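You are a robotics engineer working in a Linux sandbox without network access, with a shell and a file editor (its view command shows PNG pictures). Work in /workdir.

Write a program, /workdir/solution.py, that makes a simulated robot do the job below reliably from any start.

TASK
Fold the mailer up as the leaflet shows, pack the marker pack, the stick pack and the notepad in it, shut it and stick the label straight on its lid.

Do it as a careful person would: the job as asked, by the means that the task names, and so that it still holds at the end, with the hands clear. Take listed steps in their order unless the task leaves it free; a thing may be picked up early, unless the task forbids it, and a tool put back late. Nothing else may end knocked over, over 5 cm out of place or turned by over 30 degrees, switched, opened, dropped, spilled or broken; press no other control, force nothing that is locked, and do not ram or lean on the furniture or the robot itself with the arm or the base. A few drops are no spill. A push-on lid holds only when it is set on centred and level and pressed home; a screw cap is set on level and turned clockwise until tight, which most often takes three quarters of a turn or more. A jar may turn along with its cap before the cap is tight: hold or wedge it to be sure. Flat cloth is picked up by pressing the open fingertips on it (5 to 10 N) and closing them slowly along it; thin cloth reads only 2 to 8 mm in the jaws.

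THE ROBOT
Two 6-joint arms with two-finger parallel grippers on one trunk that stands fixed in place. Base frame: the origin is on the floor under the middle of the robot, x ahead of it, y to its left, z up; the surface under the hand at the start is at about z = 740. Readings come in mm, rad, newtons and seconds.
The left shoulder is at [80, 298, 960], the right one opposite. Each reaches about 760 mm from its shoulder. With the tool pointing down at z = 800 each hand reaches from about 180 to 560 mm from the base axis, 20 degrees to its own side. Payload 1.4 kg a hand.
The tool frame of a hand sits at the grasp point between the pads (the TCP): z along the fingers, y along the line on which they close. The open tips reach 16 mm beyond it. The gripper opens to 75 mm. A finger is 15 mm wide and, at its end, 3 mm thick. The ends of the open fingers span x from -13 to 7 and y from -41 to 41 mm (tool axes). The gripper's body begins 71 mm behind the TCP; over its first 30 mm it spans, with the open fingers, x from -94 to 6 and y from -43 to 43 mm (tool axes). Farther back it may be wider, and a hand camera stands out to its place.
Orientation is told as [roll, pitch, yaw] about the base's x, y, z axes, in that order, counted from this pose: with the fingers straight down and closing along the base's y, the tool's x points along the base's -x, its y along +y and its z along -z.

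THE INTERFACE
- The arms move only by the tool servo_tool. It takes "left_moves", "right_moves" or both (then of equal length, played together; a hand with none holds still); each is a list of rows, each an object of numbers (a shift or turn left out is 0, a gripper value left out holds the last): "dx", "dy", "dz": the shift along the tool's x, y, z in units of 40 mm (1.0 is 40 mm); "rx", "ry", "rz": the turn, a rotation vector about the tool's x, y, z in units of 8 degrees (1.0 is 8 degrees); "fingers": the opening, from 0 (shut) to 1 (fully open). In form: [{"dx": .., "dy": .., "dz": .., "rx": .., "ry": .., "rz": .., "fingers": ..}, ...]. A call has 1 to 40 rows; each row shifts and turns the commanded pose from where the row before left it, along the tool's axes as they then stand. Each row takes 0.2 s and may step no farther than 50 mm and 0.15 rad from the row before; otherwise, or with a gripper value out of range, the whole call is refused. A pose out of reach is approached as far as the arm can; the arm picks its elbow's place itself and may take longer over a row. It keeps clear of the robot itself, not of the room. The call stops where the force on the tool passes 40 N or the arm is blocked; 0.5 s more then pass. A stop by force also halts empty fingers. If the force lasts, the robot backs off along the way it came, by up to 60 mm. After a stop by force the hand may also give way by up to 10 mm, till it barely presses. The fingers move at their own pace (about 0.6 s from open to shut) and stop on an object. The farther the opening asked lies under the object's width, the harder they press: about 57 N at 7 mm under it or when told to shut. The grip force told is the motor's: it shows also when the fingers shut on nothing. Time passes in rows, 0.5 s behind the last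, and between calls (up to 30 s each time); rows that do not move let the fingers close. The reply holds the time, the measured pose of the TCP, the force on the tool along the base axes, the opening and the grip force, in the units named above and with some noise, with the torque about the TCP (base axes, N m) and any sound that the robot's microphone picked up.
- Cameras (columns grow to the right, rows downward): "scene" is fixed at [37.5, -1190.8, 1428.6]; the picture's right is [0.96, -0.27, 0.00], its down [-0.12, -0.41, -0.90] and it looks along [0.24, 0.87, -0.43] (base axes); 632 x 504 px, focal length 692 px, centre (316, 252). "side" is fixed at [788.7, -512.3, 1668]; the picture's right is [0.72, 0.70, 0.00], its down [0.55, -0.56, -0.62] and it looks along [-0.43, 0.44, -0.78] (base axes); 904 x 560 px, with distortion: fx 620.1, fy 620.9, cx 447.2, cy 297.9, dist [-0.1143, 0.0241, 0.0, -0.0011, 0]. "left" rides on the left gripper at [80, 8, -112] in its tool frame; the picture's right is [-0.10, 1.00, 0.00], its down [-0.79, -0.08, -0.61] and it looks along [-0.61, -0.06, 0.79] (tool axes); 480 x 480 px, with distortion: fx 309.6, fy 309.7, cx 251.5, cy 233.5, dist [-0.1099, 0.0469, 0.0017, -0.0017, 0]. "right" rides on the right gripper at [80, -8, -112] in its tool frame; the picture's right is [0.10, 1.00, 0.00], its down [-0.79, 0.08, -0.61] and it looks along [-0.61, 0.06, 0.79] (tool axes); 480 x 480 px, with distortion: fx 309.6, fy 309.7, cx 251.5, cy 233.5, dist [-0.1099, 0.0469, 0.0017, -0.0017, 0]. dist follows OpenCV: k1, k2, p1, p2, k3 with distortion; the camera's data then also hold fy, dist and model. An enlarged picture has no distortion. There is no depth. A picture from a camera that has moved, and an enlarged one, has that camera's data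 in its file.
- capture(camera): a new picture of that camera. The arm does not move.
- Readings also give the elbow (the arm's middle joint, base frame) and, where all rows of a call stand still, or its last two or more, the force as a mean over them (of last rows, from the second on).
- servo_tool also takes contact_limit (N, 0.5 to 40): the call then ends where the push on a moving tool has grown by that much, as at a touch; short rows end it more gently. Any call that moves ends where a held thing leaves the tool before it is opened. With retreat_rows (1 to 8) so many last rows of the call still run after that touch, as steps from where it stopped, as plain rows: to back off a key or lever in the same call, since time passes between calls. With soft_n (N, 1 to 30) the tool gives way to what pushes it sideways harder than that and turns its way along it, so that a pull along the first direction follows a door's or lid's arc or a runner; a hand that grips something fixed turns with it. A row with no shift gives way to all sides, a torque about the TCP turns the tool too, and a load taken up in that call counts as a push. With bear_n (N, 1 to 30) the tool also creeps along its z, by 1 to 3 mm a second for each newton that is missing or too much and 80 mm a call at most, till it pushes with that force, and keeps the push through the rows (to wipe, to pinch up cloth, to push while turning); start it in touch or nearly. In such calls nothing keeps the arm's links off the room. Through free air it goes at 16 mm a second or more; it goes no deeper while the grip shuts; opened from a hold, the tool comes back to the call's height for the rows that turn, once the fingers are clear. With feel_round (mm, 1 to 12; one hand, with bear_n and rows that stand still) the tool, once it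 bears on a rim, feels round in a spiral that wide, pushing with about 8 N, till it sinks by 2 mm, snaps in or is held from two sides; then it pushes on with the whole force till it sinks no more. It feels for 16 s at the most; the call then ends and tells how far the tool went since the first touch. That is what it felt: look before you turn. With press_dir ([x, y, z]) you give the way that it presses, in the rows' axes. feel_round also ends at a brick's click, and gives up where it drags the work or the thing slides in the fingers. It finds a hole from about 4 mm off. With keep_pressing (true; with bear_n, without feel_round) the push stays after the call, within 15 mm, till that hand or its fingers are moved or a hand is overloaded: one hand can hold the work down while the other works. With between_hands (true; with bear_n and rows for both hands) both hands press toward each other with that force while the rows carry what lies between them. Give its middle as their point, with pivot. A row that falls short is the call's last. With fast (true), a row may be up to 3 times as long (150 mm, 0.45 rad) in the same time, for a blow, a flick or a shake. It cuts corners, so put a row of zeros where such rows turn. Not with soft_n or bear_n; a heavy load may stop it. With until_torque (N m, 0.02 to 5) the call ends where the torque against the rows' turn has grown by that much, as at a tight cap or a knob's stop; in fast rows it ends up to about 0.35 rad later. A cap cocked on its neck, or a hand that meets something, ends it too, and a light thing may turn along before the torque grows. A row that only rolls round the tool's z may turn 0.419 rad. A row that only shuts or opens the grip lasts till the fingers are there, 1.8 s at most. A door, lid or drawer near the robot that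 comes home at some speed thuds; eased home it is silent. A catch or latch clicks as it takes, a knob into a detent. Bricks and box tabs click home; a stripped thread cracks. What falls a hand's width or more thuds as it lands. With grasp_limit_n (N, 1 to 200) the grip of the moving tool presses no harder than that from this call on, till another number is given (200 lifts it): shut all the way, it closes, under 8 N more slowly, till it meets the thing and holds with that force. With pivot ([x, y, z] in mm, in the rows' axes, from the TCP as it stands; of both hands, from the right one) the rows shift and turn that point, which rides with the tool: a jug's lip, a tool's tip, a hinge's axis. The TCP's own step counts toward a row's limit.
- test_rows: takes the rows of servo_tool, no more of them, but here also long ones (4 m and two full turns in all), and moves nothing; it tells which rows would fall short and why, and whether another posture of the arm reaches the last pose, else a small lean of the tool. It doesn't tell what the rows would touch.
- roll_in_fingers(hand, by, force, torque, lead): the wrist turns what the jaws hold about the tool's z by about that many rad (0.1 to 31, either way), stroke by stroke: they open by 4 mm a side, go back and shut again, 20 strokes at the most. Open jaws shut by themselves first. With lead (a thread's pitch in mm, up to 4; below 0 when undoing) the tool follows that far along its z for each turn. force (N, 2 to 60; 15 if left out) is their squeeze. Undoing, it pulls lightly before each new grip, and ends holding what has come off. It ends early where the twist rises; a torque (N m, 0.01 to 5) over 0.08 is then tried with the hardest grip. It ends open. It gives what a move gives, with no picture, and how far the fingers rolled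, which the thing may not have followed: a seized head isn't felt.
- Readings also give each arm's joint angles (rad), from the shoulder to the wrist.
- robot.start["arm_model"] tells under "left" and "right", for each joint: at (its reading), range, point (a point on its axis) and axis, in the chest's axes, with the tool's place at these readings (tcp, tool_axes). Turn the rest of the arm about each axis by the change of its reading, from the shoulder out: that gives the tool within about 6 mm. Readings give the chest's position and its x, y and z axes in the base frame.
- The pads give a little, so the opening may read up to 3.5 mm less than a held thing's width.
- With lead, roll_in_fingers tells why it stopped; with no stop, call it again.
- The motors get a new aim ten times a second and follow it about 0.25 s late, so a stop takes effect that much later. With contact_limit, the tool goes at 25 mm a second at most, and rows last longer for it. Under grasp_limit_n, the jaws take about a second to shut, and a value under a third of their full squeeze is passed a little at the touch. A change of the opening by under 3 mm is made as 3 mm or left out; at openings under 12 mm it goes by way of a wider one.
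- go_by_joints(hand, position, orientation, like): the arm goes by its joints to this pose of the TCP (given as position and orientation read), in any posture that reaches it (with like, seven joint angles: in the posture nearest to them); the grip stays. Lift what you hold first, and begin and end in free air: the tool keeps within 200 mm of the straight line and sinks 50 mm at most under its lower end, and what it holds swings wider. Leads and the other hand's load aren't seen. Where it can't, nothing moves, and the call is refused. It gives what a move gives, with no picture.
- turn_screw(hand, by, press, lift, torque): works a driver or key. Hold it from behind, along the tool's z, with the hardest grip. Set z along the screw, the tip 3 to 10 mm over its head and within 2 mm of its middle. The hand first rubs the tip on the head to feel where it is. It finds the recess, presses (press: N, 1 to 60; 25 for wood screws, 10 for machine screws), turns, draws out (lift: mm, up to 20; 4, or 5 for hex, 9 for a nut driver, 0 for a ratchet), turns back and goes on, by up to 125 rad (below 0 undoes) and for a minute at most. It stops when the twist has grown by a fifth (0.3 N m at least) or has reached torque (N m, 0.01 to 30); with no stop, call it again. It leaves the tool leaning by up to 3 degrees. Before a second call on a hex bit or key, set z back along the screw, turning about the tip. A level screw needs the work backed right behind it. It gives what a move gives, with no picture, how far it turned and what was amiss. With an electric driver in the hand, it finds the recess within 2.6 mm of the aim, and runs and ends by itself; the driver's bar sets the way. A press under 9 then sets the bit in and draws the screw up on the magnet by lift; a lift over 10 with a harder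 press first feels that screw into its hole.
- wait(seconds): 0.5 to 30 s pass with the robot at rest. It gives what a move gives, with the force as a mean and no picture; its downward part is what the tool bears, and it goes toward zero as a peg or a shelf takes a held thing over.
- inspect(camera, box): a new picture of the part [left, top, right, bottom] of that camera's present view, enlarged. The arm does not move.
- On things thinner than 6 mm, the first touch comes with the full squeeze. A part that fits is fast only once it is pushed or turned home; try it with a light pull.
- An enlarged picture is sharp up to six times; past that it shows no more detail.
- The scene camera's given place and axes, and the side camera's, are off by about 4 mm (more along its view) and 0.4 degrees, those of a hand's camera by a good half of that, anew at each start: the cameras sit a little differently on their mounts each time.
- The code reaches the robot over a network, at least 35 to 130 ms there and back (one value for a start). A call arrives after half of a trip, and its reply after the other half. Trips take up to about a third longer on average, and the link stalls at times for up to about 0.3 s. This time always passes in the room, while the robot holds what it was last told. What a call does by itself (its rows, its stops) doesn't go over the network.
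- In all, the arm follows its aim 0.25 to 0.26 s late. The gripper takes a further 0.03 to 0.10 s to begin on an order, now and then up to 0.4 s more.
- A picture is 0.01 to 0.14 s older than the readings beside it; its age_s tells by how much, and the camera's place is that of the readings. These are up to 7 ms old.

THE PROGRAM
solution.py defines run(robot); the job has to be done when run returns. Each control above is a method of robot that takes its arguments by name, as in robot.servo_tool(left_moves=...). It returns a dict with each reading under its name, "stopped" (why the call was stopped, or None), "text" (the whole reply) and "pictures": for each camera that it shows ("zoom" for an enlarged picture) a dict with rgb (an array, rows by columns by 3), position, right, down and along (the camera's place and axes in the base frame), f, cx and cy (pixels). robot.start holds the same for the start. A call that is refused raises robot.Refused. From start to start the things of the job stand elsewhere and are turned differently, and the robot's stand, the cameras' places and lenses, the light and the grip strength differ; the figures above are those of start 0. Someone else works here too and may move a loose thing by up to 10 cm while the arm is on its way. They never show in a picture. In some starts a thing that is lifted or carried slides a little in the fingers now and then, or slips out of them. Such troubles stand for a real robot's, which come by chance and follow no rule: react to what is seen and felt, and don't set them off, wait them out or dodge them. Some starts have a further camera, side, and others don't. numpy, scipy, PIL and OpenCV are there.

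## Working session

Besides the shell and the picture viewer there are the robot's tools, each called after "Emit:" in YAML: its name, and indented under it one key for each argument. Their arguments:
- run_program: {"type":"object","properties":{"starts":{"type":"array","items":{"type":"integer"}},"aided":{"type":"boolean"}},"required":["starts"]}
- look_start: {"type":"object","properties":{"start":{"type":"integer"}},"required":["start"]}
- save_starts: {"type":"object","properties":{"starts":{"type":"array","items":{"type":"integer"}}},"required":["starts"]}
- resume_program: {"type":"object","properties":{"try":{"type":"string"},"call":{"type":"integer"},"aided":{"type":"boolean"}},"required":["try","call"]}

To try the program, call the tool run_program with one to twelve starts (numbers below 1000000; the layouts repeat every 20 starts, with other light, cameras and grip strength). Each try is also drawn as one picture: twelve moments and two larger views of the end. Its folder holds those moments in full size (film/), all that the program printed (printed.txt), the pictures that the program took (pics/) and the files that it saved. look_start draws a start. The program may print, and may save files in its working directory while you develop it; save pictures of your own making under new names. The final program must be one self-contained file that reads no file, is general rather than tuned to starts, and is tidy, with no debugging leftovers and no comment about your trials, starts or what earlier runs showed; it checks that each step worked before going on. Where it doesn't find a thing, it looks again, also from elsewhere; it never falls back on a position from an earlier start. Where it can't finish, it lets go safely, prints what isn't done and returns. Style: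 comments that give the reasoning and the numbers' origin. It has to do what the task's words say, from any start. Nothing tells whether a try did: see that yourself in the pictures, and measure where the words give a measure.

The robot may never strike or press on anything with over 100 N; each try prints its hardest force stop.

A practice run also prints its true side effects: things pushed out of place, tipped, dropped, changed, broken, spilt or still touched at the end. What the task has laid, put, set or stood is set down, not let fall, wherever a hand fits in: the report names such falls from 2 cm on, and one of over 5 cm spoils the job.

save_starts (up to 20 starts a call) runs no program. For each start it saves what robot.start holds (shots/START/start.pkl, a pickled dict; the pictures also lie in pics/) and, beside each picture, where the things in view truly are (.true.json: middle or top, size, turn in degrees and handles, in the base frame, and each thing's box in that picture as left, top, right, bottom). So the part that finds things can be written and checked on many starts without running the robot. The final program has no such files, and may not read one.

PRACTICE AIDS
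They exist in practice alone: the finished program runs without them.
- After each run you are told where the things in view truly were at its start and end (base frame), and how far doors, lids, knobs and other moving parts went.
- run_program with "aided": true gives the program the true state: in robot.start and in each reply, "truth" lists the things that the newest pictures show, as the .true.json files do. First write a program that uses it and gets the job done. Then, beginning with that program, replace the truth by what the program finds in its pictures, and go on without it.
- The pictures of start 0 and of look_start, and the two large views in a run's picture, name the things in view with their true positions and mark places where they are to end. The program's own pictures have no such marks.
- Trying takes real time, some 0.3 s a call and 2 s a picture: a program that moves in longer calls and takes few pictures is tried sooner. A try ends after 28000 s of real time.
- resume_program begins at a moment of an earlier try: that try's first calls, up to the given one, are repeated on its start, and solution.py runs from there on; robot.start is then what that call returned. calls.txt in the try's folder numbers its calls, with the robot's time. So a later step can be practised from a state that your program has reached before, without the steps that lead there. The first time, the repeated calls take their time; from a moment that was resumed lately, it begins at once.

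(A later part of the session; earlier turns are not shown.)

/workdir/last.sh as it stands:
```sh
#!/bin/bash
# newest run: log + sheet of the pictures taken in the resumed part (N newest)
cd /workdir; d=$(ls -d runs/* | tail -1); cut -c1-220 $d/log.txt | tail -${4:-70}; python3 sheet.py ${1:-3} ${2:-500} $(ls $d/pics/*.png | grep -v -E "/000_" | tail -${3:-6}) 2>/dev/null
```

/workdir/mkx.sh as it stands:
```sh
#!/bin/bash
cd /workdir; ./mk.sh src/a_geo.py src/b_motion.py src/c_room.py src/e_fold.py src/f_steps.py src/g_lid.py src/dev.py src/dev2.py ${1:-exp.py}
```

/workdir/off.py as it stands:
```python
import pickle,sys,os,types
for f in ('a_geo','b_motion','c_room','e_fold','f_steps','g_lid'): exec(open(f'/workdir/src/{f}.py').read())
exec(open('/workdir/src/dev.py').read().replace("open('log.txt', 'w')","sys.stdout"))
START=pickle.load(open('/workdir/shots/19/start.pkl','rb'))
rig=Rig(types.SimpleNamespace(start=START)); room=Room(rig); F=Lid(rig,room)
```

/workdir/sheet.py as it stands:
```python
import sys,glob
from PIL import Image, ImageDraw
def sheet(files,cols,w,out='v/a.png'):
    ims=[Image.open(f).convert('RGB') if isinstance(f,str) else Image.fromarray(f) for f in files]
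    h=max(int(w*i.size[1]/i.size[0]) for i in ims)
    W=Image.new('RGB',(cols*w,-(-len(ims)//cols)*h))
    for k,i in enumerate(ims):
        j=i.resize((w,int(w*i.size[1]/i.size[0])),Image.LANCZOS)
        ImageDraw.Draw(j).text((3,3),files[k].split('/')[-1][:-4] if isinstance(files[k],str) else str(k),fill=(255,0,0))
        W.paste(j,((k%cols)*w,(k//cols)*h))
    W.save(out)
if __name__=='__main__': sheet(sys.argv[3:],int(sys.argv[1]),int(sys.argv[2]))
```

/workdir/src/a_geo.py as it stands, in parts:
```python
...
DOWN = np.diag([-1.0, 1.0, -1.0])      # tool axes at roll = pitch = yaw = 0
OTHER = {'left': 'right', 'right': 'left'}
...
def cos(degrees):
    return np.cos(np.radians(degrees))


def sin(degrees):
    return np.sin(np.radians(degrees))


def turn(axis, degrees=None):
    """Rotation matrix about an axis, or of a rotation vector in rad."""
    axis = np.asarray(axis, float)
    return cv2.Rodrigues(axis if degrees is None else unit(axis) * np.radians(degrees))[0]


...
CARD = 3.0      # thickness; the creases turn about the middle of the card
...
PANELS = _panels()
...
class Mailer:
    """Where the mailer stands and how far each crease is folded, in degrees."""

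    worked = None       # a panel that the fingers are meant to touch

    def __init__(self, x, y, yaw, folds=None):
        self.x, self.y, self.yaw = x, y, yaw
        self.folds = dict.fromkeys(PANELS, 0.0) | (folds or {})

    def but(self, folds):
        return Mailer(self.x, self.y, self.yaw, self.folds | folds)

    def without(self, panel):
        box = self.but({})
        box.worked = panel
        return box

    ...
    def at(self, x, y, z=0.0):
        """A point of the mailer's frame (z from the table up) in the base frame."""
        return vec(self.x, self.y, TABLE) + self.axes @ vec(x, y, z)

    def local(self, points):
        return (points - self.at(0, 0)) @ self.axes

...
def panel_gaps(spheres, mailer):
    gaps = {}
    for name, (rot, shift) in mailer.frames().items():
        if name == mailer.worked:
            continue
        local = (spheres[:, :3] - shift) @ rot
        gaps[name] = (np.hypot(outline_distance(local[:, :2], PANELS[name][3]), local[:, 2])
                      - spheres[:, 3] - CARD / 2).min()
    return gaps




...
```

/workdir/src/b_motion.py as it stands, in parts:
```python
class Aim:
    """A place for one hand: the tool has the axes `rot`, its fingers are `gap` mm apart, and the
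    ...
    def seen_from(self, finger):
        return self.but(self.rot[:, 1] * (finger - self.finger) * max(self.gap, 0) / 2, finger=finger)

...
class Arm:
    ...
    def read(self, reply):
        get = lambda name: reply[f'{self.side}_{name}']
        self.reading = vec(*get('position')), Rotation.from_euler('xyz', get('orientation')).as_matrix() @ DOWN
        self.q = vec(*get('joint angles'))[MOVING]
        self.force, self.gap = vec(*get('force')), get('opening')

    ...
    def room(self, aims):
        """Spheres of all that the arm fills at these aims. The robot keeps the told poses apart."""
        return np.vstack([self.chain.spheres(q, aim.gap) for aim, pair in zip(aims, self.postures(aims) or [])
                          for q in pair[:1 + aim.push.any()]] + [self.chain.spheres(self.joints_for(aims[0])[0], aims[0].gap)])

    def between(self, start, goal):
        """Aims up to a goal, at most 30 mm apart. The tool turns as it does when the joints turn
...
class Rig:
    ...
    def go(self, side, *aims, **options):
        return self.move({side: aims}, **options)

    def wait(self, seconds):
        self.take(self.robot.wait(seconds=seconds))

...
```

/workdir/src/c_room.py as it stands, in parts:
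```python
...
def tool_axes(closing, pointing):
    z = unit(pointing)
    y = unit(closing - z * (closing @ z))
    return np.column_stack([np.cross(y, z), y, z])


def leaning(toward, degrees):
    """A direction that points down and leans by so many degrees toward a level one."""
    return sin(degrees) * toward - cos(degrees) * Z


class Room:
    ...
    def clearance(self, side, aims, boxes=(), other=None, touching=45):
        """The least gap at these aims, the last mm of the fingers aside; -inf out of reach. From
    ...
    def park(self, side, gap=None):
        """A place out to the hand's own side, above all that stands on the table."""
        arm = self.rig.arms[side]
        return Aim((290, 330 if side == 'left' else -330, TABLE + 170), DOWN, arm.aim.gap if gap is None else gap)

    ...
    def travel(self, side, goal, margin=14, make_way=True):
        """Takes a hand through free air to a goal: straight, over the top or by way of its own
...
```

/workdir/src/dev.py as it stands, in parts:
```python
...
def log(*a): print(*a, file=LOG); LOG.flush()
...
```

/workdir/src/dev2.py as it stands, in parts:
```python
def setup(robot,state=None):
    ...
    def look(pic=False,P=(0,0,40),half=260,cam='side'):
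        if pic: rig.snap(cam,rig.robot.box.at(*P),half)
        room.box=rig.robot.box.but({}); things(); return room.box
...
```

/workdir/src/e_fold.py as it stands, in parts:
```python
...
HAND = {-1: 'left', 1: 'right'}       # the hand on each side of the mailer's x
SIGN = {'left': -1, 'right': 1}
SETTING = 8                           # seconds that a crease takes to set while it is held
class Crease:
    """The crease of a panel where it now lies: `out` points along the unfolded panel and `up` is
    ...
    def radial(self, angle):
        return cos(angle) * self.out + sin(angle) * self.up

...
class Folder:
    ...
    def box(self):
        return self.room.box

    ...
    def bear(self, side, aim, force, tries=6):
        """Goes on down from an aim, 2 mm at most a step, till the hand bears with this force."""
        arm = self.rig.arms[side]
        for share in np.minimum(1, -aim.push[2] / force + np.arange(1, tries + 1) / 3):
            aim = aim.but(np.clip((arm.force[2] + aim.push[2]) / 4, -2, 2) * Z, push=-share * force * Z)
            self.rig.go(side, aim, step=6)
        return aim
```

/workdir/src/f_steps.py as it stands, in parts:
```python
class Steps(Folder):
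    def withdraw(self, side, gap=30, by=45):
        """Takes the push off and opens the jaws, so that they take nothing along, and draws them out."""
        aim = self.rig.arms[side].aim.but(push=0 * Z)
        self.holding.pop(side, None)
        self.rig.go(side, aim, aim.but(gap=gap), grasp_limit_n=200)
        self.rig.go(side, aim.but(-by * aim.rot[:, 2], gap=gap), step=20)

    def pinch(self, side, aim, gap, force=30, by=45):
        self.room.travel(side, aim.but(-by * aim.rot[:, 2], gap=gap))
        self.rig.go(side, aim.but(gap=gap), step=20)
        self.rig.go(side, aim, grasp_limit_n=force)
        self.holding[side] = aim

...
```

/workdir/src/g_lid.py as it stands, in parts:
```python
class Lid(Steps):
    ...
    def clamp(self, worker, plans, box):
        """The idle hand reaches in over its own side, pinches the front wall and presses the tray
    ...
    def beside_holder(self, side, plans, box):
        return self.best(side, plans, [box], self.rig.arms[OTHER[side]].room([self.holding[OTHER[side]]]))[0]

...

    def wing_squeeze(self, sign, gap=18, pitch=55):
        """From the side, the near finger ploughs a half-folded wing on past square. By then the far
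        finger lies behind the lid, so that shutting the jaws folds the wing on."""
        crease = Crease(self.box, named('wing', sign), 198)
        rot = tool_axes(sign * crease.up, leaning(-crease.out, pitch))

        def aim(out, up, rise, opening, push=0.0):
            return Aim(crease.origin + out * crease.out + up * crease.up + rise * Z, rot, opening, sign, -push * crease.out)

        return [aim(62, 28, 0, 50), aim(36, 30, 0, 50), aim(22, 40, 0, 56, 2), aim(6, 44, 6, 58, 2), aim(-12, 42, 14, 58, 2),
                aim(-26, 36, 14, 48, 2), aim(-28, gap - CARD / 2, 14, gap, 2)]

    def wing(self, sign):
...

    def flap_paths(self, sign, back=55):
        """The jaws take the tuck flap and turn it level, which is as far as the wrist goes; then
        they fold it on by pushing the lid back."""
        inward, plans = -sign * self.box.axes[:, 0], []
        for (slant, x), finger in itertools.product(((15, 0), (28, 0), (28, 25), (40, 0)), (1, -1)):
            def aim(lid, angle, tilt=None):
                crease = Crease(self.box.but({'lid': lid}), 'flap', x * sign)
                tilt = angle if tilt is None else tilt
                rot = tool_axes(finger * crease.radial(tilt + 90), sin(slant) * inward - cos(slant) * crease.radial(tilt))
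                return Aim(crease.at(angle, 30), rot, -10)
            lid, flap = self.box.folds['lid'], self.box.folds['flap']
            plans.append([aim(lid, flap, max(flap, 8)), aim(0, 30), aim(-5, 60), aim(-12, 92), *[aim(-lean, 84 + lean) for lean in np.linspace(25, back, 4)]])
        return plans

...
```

```bash
cd /workdir
python3 - <<'EOF'
s=open('src/g_lid.py').read()
a=s.index("    def flap_paths")
s=s[:a]+'''    def flap_paths(self, sign):
        """The jaws take the tuck flap and turn it level, which is as far as the wrist goes; then
        they fold it on by pushing the lid back, and draw the lid upright again."""
        inward, plans = -sign * self.box.axes[:, 0], []
        for (slant, x), finger in itertools.product(((15, 0), (28, 0), (28, 25), (40, 15)), (1, -1)):
            def aim(lid, angle, tilt=None):
                crease = Crease(self.box.but({'lid': lid}), 'flap', x * sign)
                tilt = angle if tilt is None else tilt
                rot = tool_axes(finger * crease.radial(tilt + 90), sin(slant) * inward - cos(slant) * crease.radial(tilt))
                return Aim(crease.at(angle, 30), rot, -10)
            lid, flap = self.box.folds['lid'], self.box.folds['flap']
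            plans.append([aim(lid, flap, max(flap, 8)), aim(0, 30), aim(-5, 60), aim(-12, 92),
                          *[aim(lean, 84 - lean) for lean in (-25, -40, -55, -70, -50, -30, -10, 5, 18)]])
        return plans

    def flap(self, side):
        rig = self.rig
        self.clamp(side, self.flap_paths(SIGN[side]), self.box.without('flap', 'lid', 'wing+', 'wing-'))
        self.look()
        path = self.beside_holder(side, self.flap_paths(SIGN[side]), self.box.without('flap', 'lid', 'wing+', 'wing-'))
        self.pinch(side, path[0], 36, 40)
        rig.go(side, *path[1:4], step=12, degrees=5)
        rig.go(side, *path[4:8], step=12)
        rig.wait(SETTING)
        rig.go(side, *path[8:], step=12)
        rig.wait(4)
        rig.go(side, path[-2], step=12)
        self.withdraw(side, 30, 50)

    def shut_paths(self, sign):
        """The jaws straddle the ridge between lid and flap: the far fingertip pushes the lid down
        while the near one keeps the flap turned in past the 103 degrees at which it clears the
        front wall. Once the flap is in, the far fingertip goes on alone."""
        (across, ahead, _), plans = self.box.axes.T, []
        for (slant, x), finger in itertools.product(((0, 0), (15, 10), (30, 20)), (1, -1)):
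            def axes(lean):
                return turn(across, lean) @ tool_axes(finger * ahead, leaning(-sign * across, slant))

            def aim(lid, lean, flap, radius):
                crease = Crease(self.box.but({'lid': lid}), 'flap', x * sign)
                near, rot = crease.at(flap, radius) + CARD / 2 * crease.radial(flap - 90), axes(lean)
                gap = ((near - crease.origin) @ crease.up + CARD / 2) / (-finger * rot[:, 1] @ crease.up)
                return Aim(near, rot, gap, -finger).seen_from(finger)

            start = self.box.folds['lid']
            ridge = Crease(self.box, 'flap', x * sign).origin
            path = [Aim(ridge + 16 * ahead + rise * Z, axes(0), 60, finger) for rise in (45, 5, -12)]
            path += [aim(*state) for state in ((max(start, 3), 0, 118, 46), (17, 0, 121, 44), (31, 8, 123, 42),
                                               (45, 18, 123, 38), (59, 28, 123, 34), (72, 36, 121, 28))]
            plans.append(path + [path[-1].but(rot=axes(10), gap=62), Aim(self.box.at(x * sign, -30, 68), axes(5), 62, finger)])
        return plans

    def shut(self, side):
        rig = self.rig
        path = self.beside_holder(side, [plan[:5] for plan in self.shut_paths(SIGN[side])], self.box.without('flap', 'lid'))
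        path = next(plan for plan in self.shut_paths(SIGN[side]) if np.allclose(plan[0].rot, path[0].rot))
        self.room.travel(side, path[0])
        for aim in path[1:5]:
            rig.go(side, aim, step=12)
        self.look()
        self.withdraw(OTHER[side], 26, 70)
        self.room.travel(OTHER[side], self.room.park(OTHER[side]))
        for aim in path[5:-2]:
            rig.go(side, aim, step=12)
        self.look()
        rig.go(side, path[-2], step=12)
        rig.go(side, path[-1], step=8)
        aim = self.bear(side, path[-1], 18, 4)
        self.look()
        rig.wait(SETTING)
        rig.go(side, path[-1].but(10 * Z), path[-1].but(90 * Z), step=15)
'''
s=s.replace("def wing_squeeze(self, sign, gap=18,","def wing_squeeze(self, sign, gap=15,")
open('src/g_lid.py','w').write(s)
s=open('src/a_geo.py').read()
s=s.replace("worked = None       # a panel that the fingers are meant to touch","worked = ()         # panels that the fingers are meant to touch")
s=s.replace("def without(self, panel):\n        box = self.but({})\n        box.worked = panel","def without(self, *panels):\n        box = self.but({})\n        box.worked = panels")
s=s.replace("if name == mailer.worked:","if name in mailer.worked:")
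open('src/a_geo.py','w').write(s)
EOF
cat > t1.py <<'EOF'
from off import *
folds={k:90 for k in PANELS if k[:4] not in('base','lid','flap')}
for (bx,by) in ((398,47),(385,-20),(385,140)):
  room.box=Mailer(bx,by,-85,folds)
  for sign in (-1,1):
    side=OTHER[HAND[sign]]; (across, ahead, _) = room.box.axes.T
    holds = [[Aim(room.box.at(SIGN[side] * x, -64.5, 47), tool_axes(finger * ahead, leaning(-SIGN[side] * across, pt)), 26)]
                 for x, pt in ((62, 35), (46, 48), (60,60)) for finger in (1, -1)]
    for nm,ps,n in (('flap',F.flap_paths(sign),99),('shut',F.shut_paths(sign),5)):
      for i,p in enumerate(ps):
        c=[room.clearance(HAND[sign],[a],[room.box.without('flap','lid','wing+','wing-')]) for a in p]
        if min(c)<-99: continue
        o=rig.arms[HAND[sign]].room(p[:n])
        print(bx,by,sign,nm,i,'%.0f'%min(c),[round(max(-99,room.clearance(side,h,[room.box.without('front')],o))) for h in holds])
p=F.shut_paths(1)[0]
for a in p: print(room.box.local(a.at),room.box.local(a.seen_from(-a.finger).at),round(a.gap))
EOF
python3 t1.py
```

```text
398 47 -1 flap 1 6 [-36, -42, -99, -39, -99, -4]
398 47 -1 flap 3 1 [-10, -23, -99, -13, -99, -4]
398 47 -1 shut 4 35 [-1, 12, -99, 11, -99, -4]
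398 47 1 flap 2 10 [-23, -10, -13, -10, -4, -7]
398 47 1 flap 4 10 [2, -1, 11, -10, -4, -7]
398 47 1 flap 5 8 [6, -1, 11, -10, -4, -7]
398 47 1 flap 6 8 [12, -1, 11, -10, -4, -7]
398 47 1 flap 7 9 [12, -1, 11, -10, -4, -7]
385 -20 -1 flap 1 4 [-36, -42, -14, -39, -7, -4]
385 -20 -1 flap 3 -1 [-10, -23, -10, -13, -7, -4]
385 -20 -1 flap 5 -4 [-1, 2, -10, 11, -7, -4]
385 -20 -1 flap 7 -2 [-1, 12, -10, 11, -7, -4]
385 -20 -1 shut 4 35 [-1, 12, -10, 11, -7, -4]
385 -20 1 flap 0 -3 [-42, -99, -39, -99, -4, -99]
385 -20 1 flap 2 -3 [-23, -99, -13, -99, -4, -99]
385 -20 1 shut 4 11 [12, -99, 11, -99, -4, -99]
385 -20 1 shut 5 35 [12, -99, 11, -99, -4, -99]
385 140 -1 shut 2 39 [-99, -12, -99, 10, -99, -4]
385 140 -1 shut 3 25 [-99, 12, -99, 10, -99, -4]
385 140 -1 shut 4 35 [-99, 12, -99, 10, -99, -4]
385 140 -1 shut 5 11 [-99, 12, -99, 10, -99, -4]
385 140 1 flap 6 8 [12, -1, 11, -10, -4, -7]
[ -0.   80.  236.3] [  0.   20.  236.3] 60
[ -0.   80.  196.3] [  0.   20.  196.3] 60
[ -0.   80.  179.3] [  0.   20.  179.3] 60
[ -0.   60.1 168.7] [ -0.   17.3 168.7] 43
[  0.   38.8 154.2] [  0.   -3.  154.2] 42
[  0.   20.3 142.1] [  0.  -20.  136.4] 41
[  0.    2.9 129.7] [ -0.  -33.6 117.9] 38
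[ -0.  -11.5 113.6] [ -0.  -43.3  96.7] 36
[ -0.  -23.6  96.5] [ -0.  -49.9  77.4] 32
[ -0.  -23.6  96.5] [  0.  -84.6  85.8] 62
[  0. -30.  68.] [ -0.  -91.8  62.6] 62
```

```bash
cd /workdir; python3 - <<'EOF'
s=open('src/g_lid.py').read()
s=s.replace("((0, 0), (15, 10), (30, 20)), (1, -1))","((0, 0), (15, 10), (30, 20), (42, 20)), (1, -1))")
s=s.replace("path = [Aim(ridge + 16 * ahead + rise * Z, axes(0), 60, finger) for rise in (45, 5, -12)]",
 "path = [Aim(ridge + 17 * ahead + rise * Z, axes(lean), 60, finger) for rise, lean in ((38, 16), (8, 12), (-10, 8))]")
s=s.replace("((max(start, 3), 0, 118, 46), (17, 0, 121, 44), (31, 8, 123, 42),","((max(start, 3), 5, 120, 46), (17, 5, 123, 44), (31, 10, 123, 42),")
open('src/g_lid.py','w').write(s)
EOF
python3 t1.py | grep -v flap
```

```text
398 47 -1 shut 0 38 [-1, -42, -99, -15, -99, -4]
398 47 -1 shut 2 39 [-1, -5, -99, 11, -99, -4]
398 47 -1 shut 4 35 [-1, 12, -99, 11, -99, -4]
398 47 -1 shut 6 29 [-1, 12, -99, 11, -99, -4]
398 47 1 shut 3 39 [-5, -1, 11, -10, -4, -7]
398 47 1 shut 5 35 [12, -1, 11, -10, -4, -7]
398 47 1 shut 7 29 [12, -1, 11, -10, -4, -7]
385 -20 -1 shut 2 39 [-1, 2, -10, 11, -7, -4]
385 -20 -1 shut 4 35 [-1, 12, -10, 11, -7, -4]
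385 -20 -1 shut 6 29 [-1, 12, -10, 11, -7, -4]
385 -20 1 shut 1 38 [-48, -99, -21, -99, -4, -99]
385 -20 1 shut 3 39 [-13, -99, 11, -99, -4, -99]
385 -20 1 shut 4 11 [12, -99, 11, -99, -4, -99]
385 -20 1 shut 5 35 [12, -99, 11, -99, -4, -99]
385 -20 1 shut 6 -4 [12, -99, 11, -99, -4, -99]
385 -20 1 shut 7 29 [12, -99, 11, -99, -4, -99]
385 140 -1 shut 0 38 [-99, -48, -99, -22, -99, -4]
385 140 -1 shut 2 39 [-99, -13, -99, 10, -99, -4]
385 140 -1 shut 3 25 [-99, 12, -99, 10, -99, -4]
385 140 -1 shut 4 35 [-99, 12, -99, 10, -99, -4]
385 140 -1 shut 5 11 [-99, 12, -99, 10, -99, -4]
385 140 -1 shut 6 29 [-99, 12, -99, 10, -99, -4]
385 140 -1 shut 7 -4 [-99, 12, -99, 10, -99, -4]
385 140 1 shut 5 35 [12, -1, 11, -10, -4, -7]
385 140 1 shut 7 29 [12, -1, 11, -10, -4, -7]
[  0.   81.  229.3] [ -0.   23.3 212.8] 60
[  0.   81.  199.3] [  0.   22.3 186.8] 60
[  0.   81.  181.3] [ -0.   21.6 172.9] 60
[ -0.  60. 171.] [ -0.   18.1 167.3] 42
[  0.   38.  156.6] [  0.   -1.9 153.1] 40
[  0.   19.6 143.4] [  0.  -20.  136.4] 40
[  0.    2.9 129.7] [ -0.  -33.6 117.9] 38
[ -0.  -11.5 113.6] [ -0.  -43.3  96.7] 36
[ -0.  -23.6  96.5] [ -0.  -49.9  77.4] 32
[ -0.  -23.6  96.5] [  0.  -84.6  85.8] 62
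[  0. -30.  68.] [ -0.  -91.8  62.6] 62
```

```bash
cd /workdir; cat > exp.py <<'EOF'
def run(robot):
    rig,room,F,look,save=setup(robot,'068_start19/state_k'); T=rig.robot.box; L,R='left','right'
    for n in ('marker pack','stick pack','notepad'): F.packed.add(n)
    look()
    F.flap(R); F.look(); save('l')
    F.shut(R); F.look(); rig.wait(10); F.look(); save('m')
EOF
./mkx.sh
```

```text
built
```

Emit:
resume_program:
  try: "068_start19"
  call: 339
  aided: true

```text
start 19: the program ran to its end; ended at 729 s after 52 calls; force stops 0; side effects: none; picture: runs/069_start19/film.png
truly, at the start (base frame, mm): mailer middle [441.0, 41.0, 741.0], turned -94.0 degrees; marker pack middle [404.0, 420.0, 750.0], turned 45.0 degrees; mailer inside top [445.0, 41.0, 743.0], turned -94.0 degrees; stick pack middle [544.0, 448.0, 750.0], turned 0.0 degrees; notepad middle [583.0, 337.0, 749.0], turned 23.0 degrees; label middle [503.0, -336.0, 815.0], turned -74.0 degrees; mailer right front ear middle [337.0, -81.0, 741.0], turned to -0.0 degrees (shut 90.0, open 0.0); mailer front wall middle [345.0, 48.0, 741.0], turned to 0.0 degrees (shut 90.0, open 0.0); mailer right outer wall middle [432.0, -95.0, 741.0], turned to 0.0 degrees (shut 90.0, open 0.0); mailer right wall top middle [429.0, -131.0, 741.0], turned to 0.0 degrees (shut 90.0, open 0.0); mailer right inner wall middle [427.0, -166.0, 741.0], turned to 0.0 degrees (shut 90.0, open 0.0); mailer left front ear middle [355.0, 176.0, 741.0], turned to -0.0 degrees (shut 90.0, open 0.0); mailer right back ear middle [527.0, -94.0, 741.0], turned to 0.0 degrees (shut 90.0, open 0.0); mailer back wall middle [538.0, 34.0, 741.0], turned to -0.0 degrees (shut 90.0, open 0.0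); mailer left outer wall middle [451.0, 177.0, 741.0], turned to 0.0 degrees (shut 90.0, open 0.0); mailer left wall top middle [453.0, 212.0, 741.0], turned to 0.0 degrees (shut 90.0, open 0.0)
truly, at the end (base frame, mm): mailer middle [392.0, 42.0, 741.0], turned -81.0 degrees; marker pack middle [417.0, 54.0, 753.0], turned -85.0 degrees; mailer inside top [396.0, 43.0, 743.0], turned -81.0 degrees; stick pack middle [364.0, 47.0, 753.0], turned -84.0 degrees; notepad middle [387.0, 51.0, 773.0], turned -85.0 degrees; label middle [503.0, -336.0, 815.0], turned -74.0 degrees; mailer tuck flap middle [329.0, 32.0, 858.0], turned to 71.5 degrees (shut 90.0, open 0.0); mailer lid middle [403.0, 44.0, 841.0], turned to 55.2 degrees (shut 90.0, open 0.0); mailer right lid wing middle [402.0, -48.0, 822.0], turned to 93.0 degrees (shut 90.0, open 0.0); mailer front wall middle [329.0, 33.0, 774.0], turned to 91.0 degrees (shut 90.0, open 0.0); mailer left lid wing middle [374.0, 133.0, 821.0], turned to 88.3 degrees (shut 90.0, open 0.0); mailer right inner wall middle [407.0, -53.0, 774.0], turned to 88.4 degrees (shut 90.0, open 0.0); mailer right outer wall middle [408.0, -60.0, 774.0], turned to 89.6 degrees (shut 90.0, open 0.0); mailer left wall top middle [377.0, 141.0, 807.0], turned to 86.8 degrees (shut 90.0, open 0.0); mailer back wall middle [455.0, 52.0, 774.0], turned to 91.2 degrees (shut 90.0, open 0.0); mailer left outer wall middle [376.0, 145.0, 774.0], turned to 89.6 degrees (shut 90.0, open 0.0)
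truly, parts that move: mailer right front ear turns from 90 (shut) to 0 (open) degrees: -0 at the start, -0 to 89.6 on the way, 89.6 at the end; mailer front wall turns from 90 (shut) to 0 (open) degrees: 0 at the start, 0 to 91.2 on the way, 91 at the end; mailer right outer wall turns from 90 (shut) to 0 (open) degrees: 0 at the start, 0 to 89.6 on the way, 89.6 at the end; mailer right wall top turns from 90 (shut) to 0 (open) degrees: 0 at the start, 0 to 91.2 on the way, 91 at the end; mailer right inner wall turns from 90 (shut) to 0 (open) degrees: 0 at the start, 0 to 88.4 on the way, 88.4 at the end; mailer left front ear turns from 90 (shut) to 0 (open) degrees: -0 at the start, -0 to -0 on the way, -0 at the end; mailer right back ear turns from 90 (shut) to 0 (open) degrees: 0 at the start, 0 to 0 on the way, 0 at the end; mailer back wall turns from 90 (shut) to 0 (open) degrees: -0 at the start, -0 to 91.2 on the way, 91.2 at the end
```

```bash
cd /workdir; ./last.sh 4 480 12 90 | cut -c1-140
```

```text
#340  l(-81,-66,76) e(-1,-2,-1) F(0,-4,1) o26    > at=(398,47,-80,0) front=91 back=89 lid=-1 flap=1 frontE+=90 backE+=90 outer+=90 top+=91 i
#341  l(-47,-64,45) e(-1,0,-2) F(-2,-2,2) o26    > 
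#342  l(-45,-64,47) e(1,5,0) F(0,0,1) o3    > at=(402,48,-80,0) lid=0
#343  l(-45,-64,46) e(0,5,-1) F(-1,-2,1) o3    > 
#344  l(-46,-64,45) e(0,4,-1) F(-1,-1,4) o3    > 
#345  l(-47,-65,44) e(-1,3,-2) F(-1,0,8) o3    > 
#346 snap > 
#347 snap > 
best [4] room 10
#348  r(33,87,237) e(-14,25,-23) F(0,2,0) o36  IK42  > lid=-3 flap=0
#349  r(24,67,218) e(-1,0,-4) F(1,-2,-2) o36    > lid=-1
#350  r(23,65,219) e(-2,-2,-2) F(1,-3,-2) o2    > flap=9
#351  r(24,62,193) e(-1,-1,-1) F(-1,-2,2) o2    > back=87 lid=-6 flap=88
#352  r(26,151,128) e(-2,0,17) F(-3,-3,5) o2    > at=(403,49,-79,0) back=86 lid=-55 flap=147
#354  r(24,-4,188) e(-1,0,-1) F(-7,5,-3) o2    > at=(403,48,-79,0) back=91 lid=17 flap=65
#356  r(23,24,192) e(-2,-1,-2) F(2,-2,3) o2    > at=(402,47,-79,0) lid=5 flap=78
#357  r(23,25,189) e(-1,0,-5) F(1,-2,2) o30    > at=(402,47,-80,0) lid=4
#358  r(49,-19,197) e(1,-1,-3) F(-1,2,-2) o30    > 
#359 snap > 
#360 snap > 
=== saved l at call 360: [402,47,-80] front=91 back=91 lid=4 flap=78 frontE+=90 backE+=90 outer+=90 top+=91 inner+=88 wing+=93 frontE-=90 ba
best [5] room 41
#361  r(21,68,227) e(1,-1,-2) F(3,-6,-2) o61    > 
#362  r(20,68,197) e(0,-1,-1) F(2,-5,0) o61    > lid=5 flap=100
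#363  r(20,68,180) e(0,-1,-1) F(2,-5,0) o61    > lid=8 flap=117
#364  r(20,51,167) e(0,-4,-2) F(3,-7,0) o42    > lid=7 flap=125
#365  r(18,34,155) e(-2,-1,-1) F(-1,4,3) o40    > lid=17 flap=129
#366 snap > 
#367 snap > 
#368  l(-48,-66,42) e(-1,3,-3) F(1,1,0) o26    > 
#369  l(-98,-65,93) e(1,3,1) F(2,0,-2) o26    > 
#370  l(-299,-61,170) e(-1,0,0) F(0,-2,0) o26    > 
#371  r(19,19,143) e(-1,2,1) F(-2,4,3) o40    > lid=28 flap=130
#372  r(19,1,129) e(-1,0,1) F(-1,2,3) o37    > lid=44 flap=131 wing-=88
#373  r(19,-10,114) e(-2,1,2) F(-2,2,2) o35    > at=(401,47,-80,0) lid=56 flap=134
#374  r(18,-19,97) e(-1,1,3) F(0,0,4) o31    > at=(398,45,-80,0) lid=68 flap=137 wing-=89
#375 snap > 
#376 snap > 
#377  r(17,-10,102) e(-4,13,7) F(1,-2,2) o62    > at=(400,48,-81,0) lid=64 flap=95 wing-=88
#378  r(17,-17,74) e(-3,6,6) F(3,-4,11) o62    > at=(396,46,-81,0) lid=86 flap=64 wing-=89
#379  r(17,-20,74) e(-4,4,4) F(1,-1,8) o62    > 
#380  r(19,-20,72) e(-2,3,2) F(0,1,12) o63    > flap=62
#381  r(20,-21,70) e(-1,2,0) F(-1,1,16) o63    > flap=58
#382  r(20,-21,69) e(0,2,0) F(0,0,17) o63    > 
#383 snap > 
#384 snap > 
#386  r(18,-20,156) e(1,-1,-2) F(0,0,-2) o62    > at=(392,42,-81,0) lid=55 flap=72 wing-=88
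#387 snap > 
#388 snap > 
#390 snap > 
#391 snap > 
=== saved m at call 391: [392,42,-81] front=91 back=91 lid=55 flap=72 frontE+=90 backE+=90 outer+=90 top+=91 inner+=88 wing+=93 frontE-=90 b
```

View /workdir/v/a.png

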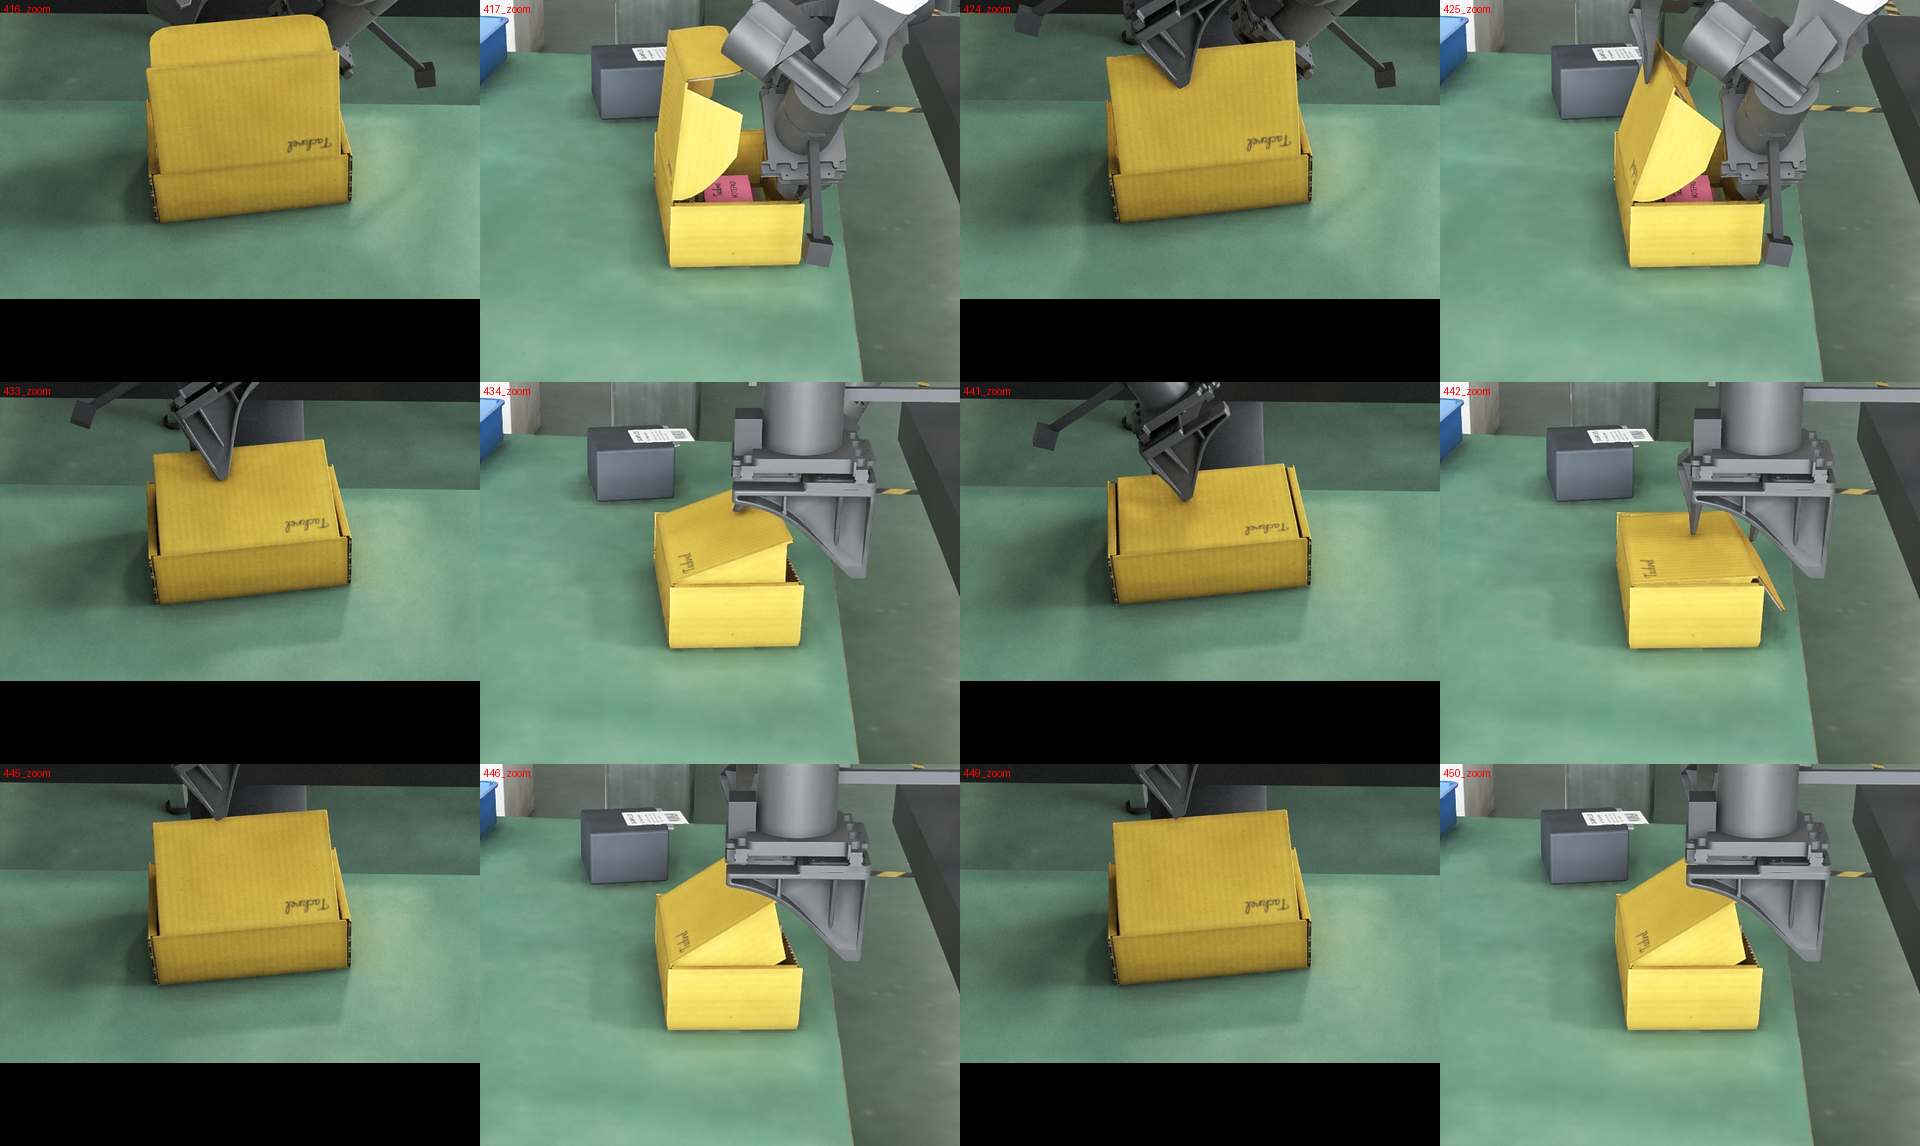

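```bash
cd /workdir; python3 - <<'EOF'
s=open('src/g_lid.py').read()
s=s.replace("(45, 18, 123, 38), (59, 28, 123, 34), (72, 36, 121, 28))]","(45, 18, 123, 38), (59, 26, 122, 33), (71, 30, 118, 26), (81, 30, 112, 17))]")
s=s.replace("plans.append(path + [path[-1].but(rot=axes(10), gap=62), Aim(self.box.at(x * sign, -30, 68), axes(5), 62, finger)])",
"plans.append(path + [path[-1].but(rot=axes(14), gap=55, push=-4 * Z), Aim(self.box.at(x * sign, -36, 68), axes(8), 55, finger, -4 * Z)])")
open('src/g_lid.py','w').write(s)
EOF
cat > exp.py <<'EOF'
def run(robot):
    rig,room,F,look,save=setup(robot,'069_start19/state_l'); T=rig.robot.box; L,R='left','right'
    for n in ('marker pack','stick pack','notepad'): F.packed.add(n)
    look()
    F.shut(R); F.look(); rig.wait(20); F.look(); save('m')
EOF
./mkx.sh
```

```text
built
```

Emit:
resume_program:
  try: "069_start19"
  call: 360
  aided: true

```text
start 19: the program ran to its end; ended at 742 s after 35 calls; force stops 0; side effects: none; picture: runs/070_start19/film.png
truly, at the start (base frame, mm): mailer middle [441.0, 41.0, 741.0], turned -94.0 degrees; marker pack middle [404.0, 420.0, 750.0], turned 45.0 degrees; mailer inside top [445.0, 41.0, 743.0], turned -94.0 degrees; stick pack middle [544.0, 448.0, 750.0], turned 0.0 degrees; notepad middle [583.0, 337.0, 749.0], turned 23.0 degrees; label middle [503.0, -336.0, 815.0], turned -74.0 degrees; mailer right front ear middle [337.0, -81.0, 741.0], turned to -0.0 degrees (shut 90.0, open 0.0); mailer front wall middle [345.0, 48.0, 741.0], turned to 0.0 degrees (shut 90.0, open 0.0); mailer right outer wall middle [432.0, -95.0, 741.0], turned to 0.0 degrees (shut 90.0, open 0.0); mailer right wall top middle [429.0, -131.0, 741.0], turned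 to 0.0 degrees (shut 90.0, open 0.0); mailer right inner wall middle [427.0, -166.0, 741.0], turned to 0.0 degrees (shut 90.0, open 0.0); mailer left front ear middle [355.0, 176.0, 741.0], turned to -0.0 degrees (shut 90.0, open 0.0); mailer right back ear middle [527.0, -94.0, 741.0], turned to 0.0 degrees (shut 90.0, open 0.0); mailer back wall middle [538.0, 34.0, 741.0], turned to -0.0 degrees (shut 90.0, open 0.0); mailer left outer wall middle [451.0, 177.0, 741.0], turned to 0.0 degrees (shut 90.0, open 0.0); mailer left wall top middle [453.0, 212.0, 741.0], turned to 0.0 degrees (shut 90.0, open 0.0)
truly, at the end (base frame, mm): mailer middle [375.0, 33.0, 741.0], turned -83.0 degrees; notepad middle [371.0, 42.0, 773.0], turned -88.0 degrees; label middle [503.0, -336.0, 815.0], turned -74.0 degrees; mailer lid middle [378.0, 34.0, 821.0], turned to 76.2 degrees (shut 90.0, open 0.0); mailer tuck flap middle [316.0, 26.0, 807.0], turned to 99.2 degrees (shut 90.0, open 0.0); mailer right wall top middle [387.0, -66.0, 806.0], turned to 90.8 degrees (shut 90.0, open 0.0); mailer right lid wing middle [382.0, -57.0, 798.0], turned to 93.0 degrees (shut 90.0, open 0.0); mailer front wall middle [311.0, 26.0, 774.0], turned to 88.8 degrees (shut 90.0, open 0.0); mailer right front ear middle [351.0, -70.0, 773.0], turned to 89.6 degrees (shut 90.0, open 0.0); mailer right inner wall middle [386.0, -62.0, 774.0], turned to 88.6 degrees (shut 90.0, open 0.0); mailer right outer wall middle [387.0, -69.0, 774.0], turned to 89.6 degrees (shut 90.0, open 0.0); mailer left lid wing middle [360.0, 125.0, 798.0], turned to 88.7 degrees (shut 90.0, open 0.0); mailer right back ear middle [422.0, -62.0, 773.0], turned to 89.6 degrees (shut 90.0, open 0.0); mailer left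 wall top middle [363.0, 133.0, 807.0], turned to 86.7 degrees (shut 90.0, open 0.0); mailer back wall middle [438.0, 41.0, 774.0], turned to 90.0 degrees (shut 90.0, open 0.0); mailer left outer wall middle [362.0, 136.0, 774.0], turned to 89.6 degrees (shut 90.0, open 0.0)
truly, parts that move: mailer right front ear turns from 90 (shut) to 0 (open) degrees: -0 at the start, -0 to 89.6 on the way, 89.6 at the end; mailer front wall turns from 90 (shut) to 0 (open) degrees: 0 at the start, 0 to 91 on the way, 88.8 at the end; mailer right outer wall turns from 90 (shut) to 0 (open) degrees: 0 at the start, 0 to 89.6 on the way, 89.6 at the end; mailer right wall top turns from 90 (shut) to 0 (open) degrees: 0 at the start, 0 to 91.1 on the way, 90.8 at the end; mailer right inner wall turns from 90 (shut) to 0 (open) degrees: 0 at the start, 0 to 88.6 on the way, 88.6 at the end; mailer left front ear turns from 90 (shut) to 0 (open) degrees: -0 at the start, -0 to 89.6 on the way, 89.6 at the end; mailer right back ear turns from 90 (shut) to 0 (open) degrees: 0 at the start, 0 to 89.6 on the way, 89.6 at the end; mailer back wall turns from 90 (shut) to 0 (open) degrees: -0 at the start, -0 to 91.2 on the way, 90 at the end
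```

```bash
cd /workdir; ./last.sh 4 400 8 90 | cut -c1-140
```

```text
best [5] room 41
#361  r(21,67,226) e(1,-1,-3) F(2,-5,-2) o61    > at=(402,47,-80,0) front=91 back=91 lid=4 flap=78 frontE+=90 backE+=90 outer+=90 top+=91 in
#362  r(20,67,197) e(0,-1,-2) F(2,-5,0) o61    > lid=5 flap=100
#363  r(20,67,179) e(0,-1,-2) F(2,-7,0) o61    > lid=8 flap=117
#364  r(20,51,167) e(0,-4,-2) F(2,-6,-1) o42    > lid=7 flap=125
#365  r(18,34,155) e(-2,-1,-1) F(-2,5,3) o40    > lid=17 flap=130
#366 snap > 
#367 snap > 
#368  l(-47,-65,45) e(0,3,-1) F(-1,0,-1) o26    > 
#369  l(-98,-66,93) e(1,2,0) F(1,0,-3) o26    > 
#370  l(-299,-61,169) e(-1,0,-1) F(0,-4,-1) o26    > 
#371  r(18,23,144) e(-1,2,2) F(-1,4,2) o31    > at=(399,46,-80,0) lid=25 flap=143
#372  r(18,6,129) e(-1,1,1) F(2,0,0) o38    > lid=41 flap=134 wing-=88
STOP: stopped in row 2 (right hand): the held thing left the tool; the commanded pose is now the measured one
#374  r(18,-7,114) e(-2,1,2) F(-1,3,2) o35    > at=(398,46,-80,0) lid=55 flap=136
#374  r(18,-7,114) e(-2,1,2) F(-1,3,2) o35    > 
STOP: stopped in row 2 (right hand): the held thing left the tool; the commanded pose is now the measured one
#376  r(19,-15,100) e(-1,4,4) F(0,1,5) o33    > lid=65 flap=138
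#376  r(19,-15,100) e(-1,4,4) F(0,1,5) o33    > 
STOP: stopped in row 2 (right hand): the held thing left the tool; the commanded pose is now the measured one
#378  r(17,-19,92) e(-6,10,11) F(-1,2,4) o28    > at=(398,49,-81,0) lid=71 flap=146 wing-=89
#378  r(17,-19,92) e(-6,10,11) F(-1,2,4) o28    > 
#379 snap > 
#380 snap > 
#381  r(20,-15,85) e(-2,8,3) F(2,-1,5) o55    > at=(393,46,-82,0) front=88 lid=77 flap=101
#382  r(18,-16,74) e(-2,8,6) F(2,-1,12) o54    > at=(391,45,-82,0) front=87 back=90 lid=86 flap=99
#383  r(20,-17,73) e(-1,7,3) F(-1,2,7) o55    > at=(390,45,-82,0) front=86 flap=97
#384  r(21,-20,68) e(1,3,-1) F(-1,4,14) o54    > at=(390,44,-82,0) front=85 back=91 lid=88
#385  r(21,-21,66) e(1,2,-3) F(-2,5,17) o54    > lid=89 flap=96
#386  r(21,-21,65) e(1,1,-3) F(-1,5,19) o54    > at=(389,44,-82,0) lid=90
#387 snap > 
#388 snap > 
#390  r(19,-14,147) e(8,-8,-11) F(0,0,-2) o55    > at=(375,33,-83,0) front=89 lid=76 flap=99 inner+=89
#391 snap > 
#392 snap > 
#394 snap > 
#395 snap > 
=== saved m at call 395: [375,33,-83] front=89 back=91 lid=76 flap=99 frontE+=90 backE+=90 outer+=90 top+=91 inner+=89 wing+=93 frontE-=90 b
```

View /workdir/v/a.png

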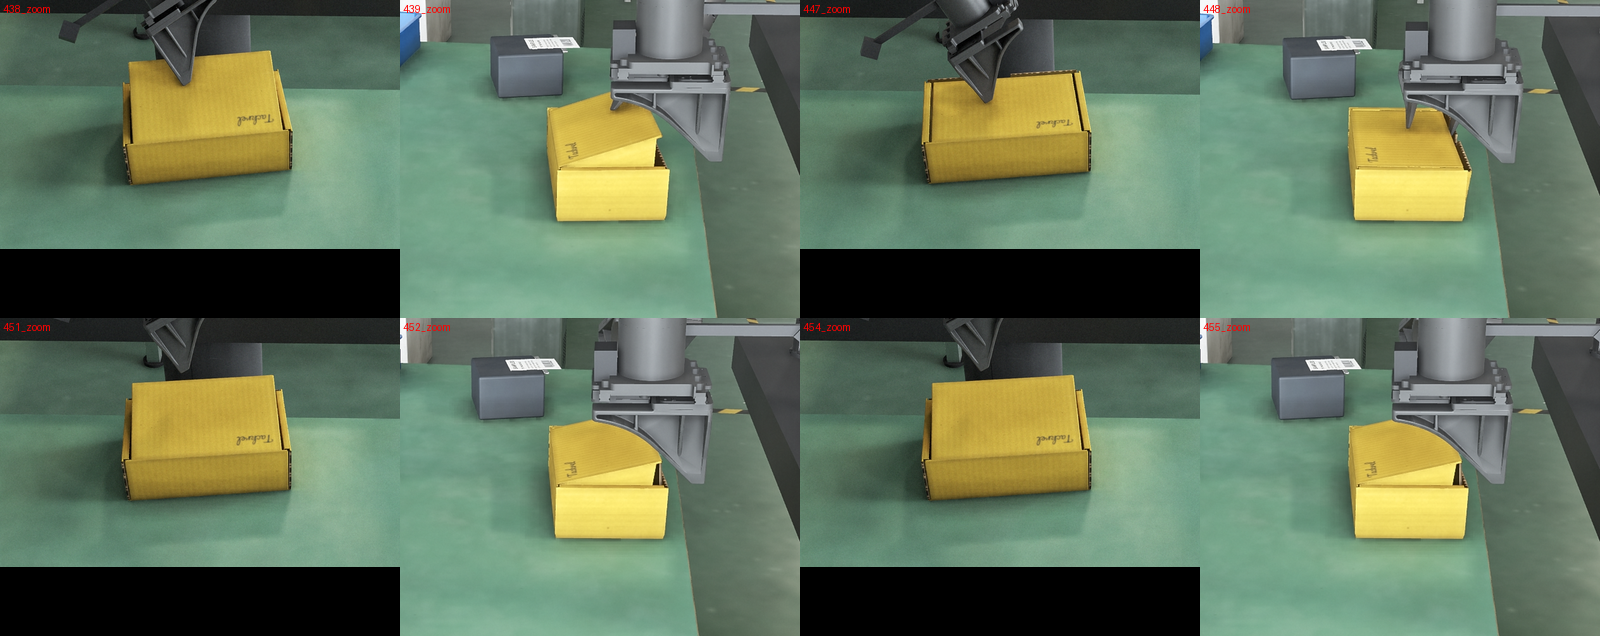

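```bash
cd /workdir; cat > exp.py <<'EOF'
def run(robot):
    rig,room,F,look,save=setup(robot,'070_start19/state_m'); T=rig.robot.box; L,R='left','right'
    for n in ('marker pack','stick pack','notepad'): F.packed.add(n)
    box=look()
    rot=turn(Y,-10)@DOWN
    a=Aim(box.at(0,-42,130),rot,0)
    rig.go(R,rig.arms[R].aim.but(30*Z),*rig.arms[R].between(rig.arms[R].aim.but(30*Z),a.but(30*Z)),a)
    for z in (95,85,78,72,69,66,63):
        rig.go(R,a.but(at=box.at(0,-44,z),push=-3*Z),step=8); log(T.folds['lid'],T.folds['flap'])
    p=F.bear(R,a.but(at=box.at(0,-44,63),push=-3*Z),15,4); log(T.folds['lid'],T.folds['flap'])
    F.look()
    rig.go(R,a.but(at=box.at(0,-44,70)),a,step=8); log(T.folds['lid'],T.folds['flap'])
    rig.wait(5); F.look(); log(T.folds['lid'],T.folds['flap'])
    rig.go(R,a.but(at=box.at(0,-44,66),push=-3*Z),step=8)
    p=F.bear(R,a.but(at=box.at(0,-44,63),push=-3*Z),25,4); log(T.folds['lid'],T.folds['flap'])
    rig.wait(20)
    rig.go(R,a.but(at=box.at(0,-44,70)),a,step=8); log(T.folds['lid'],T.folds['flap'])
    rig.wait(20); F.look(); log(T.folds['lid'],T.folds['flap']); save('n')
EOF
./mkx.sh
```

```text
built
```

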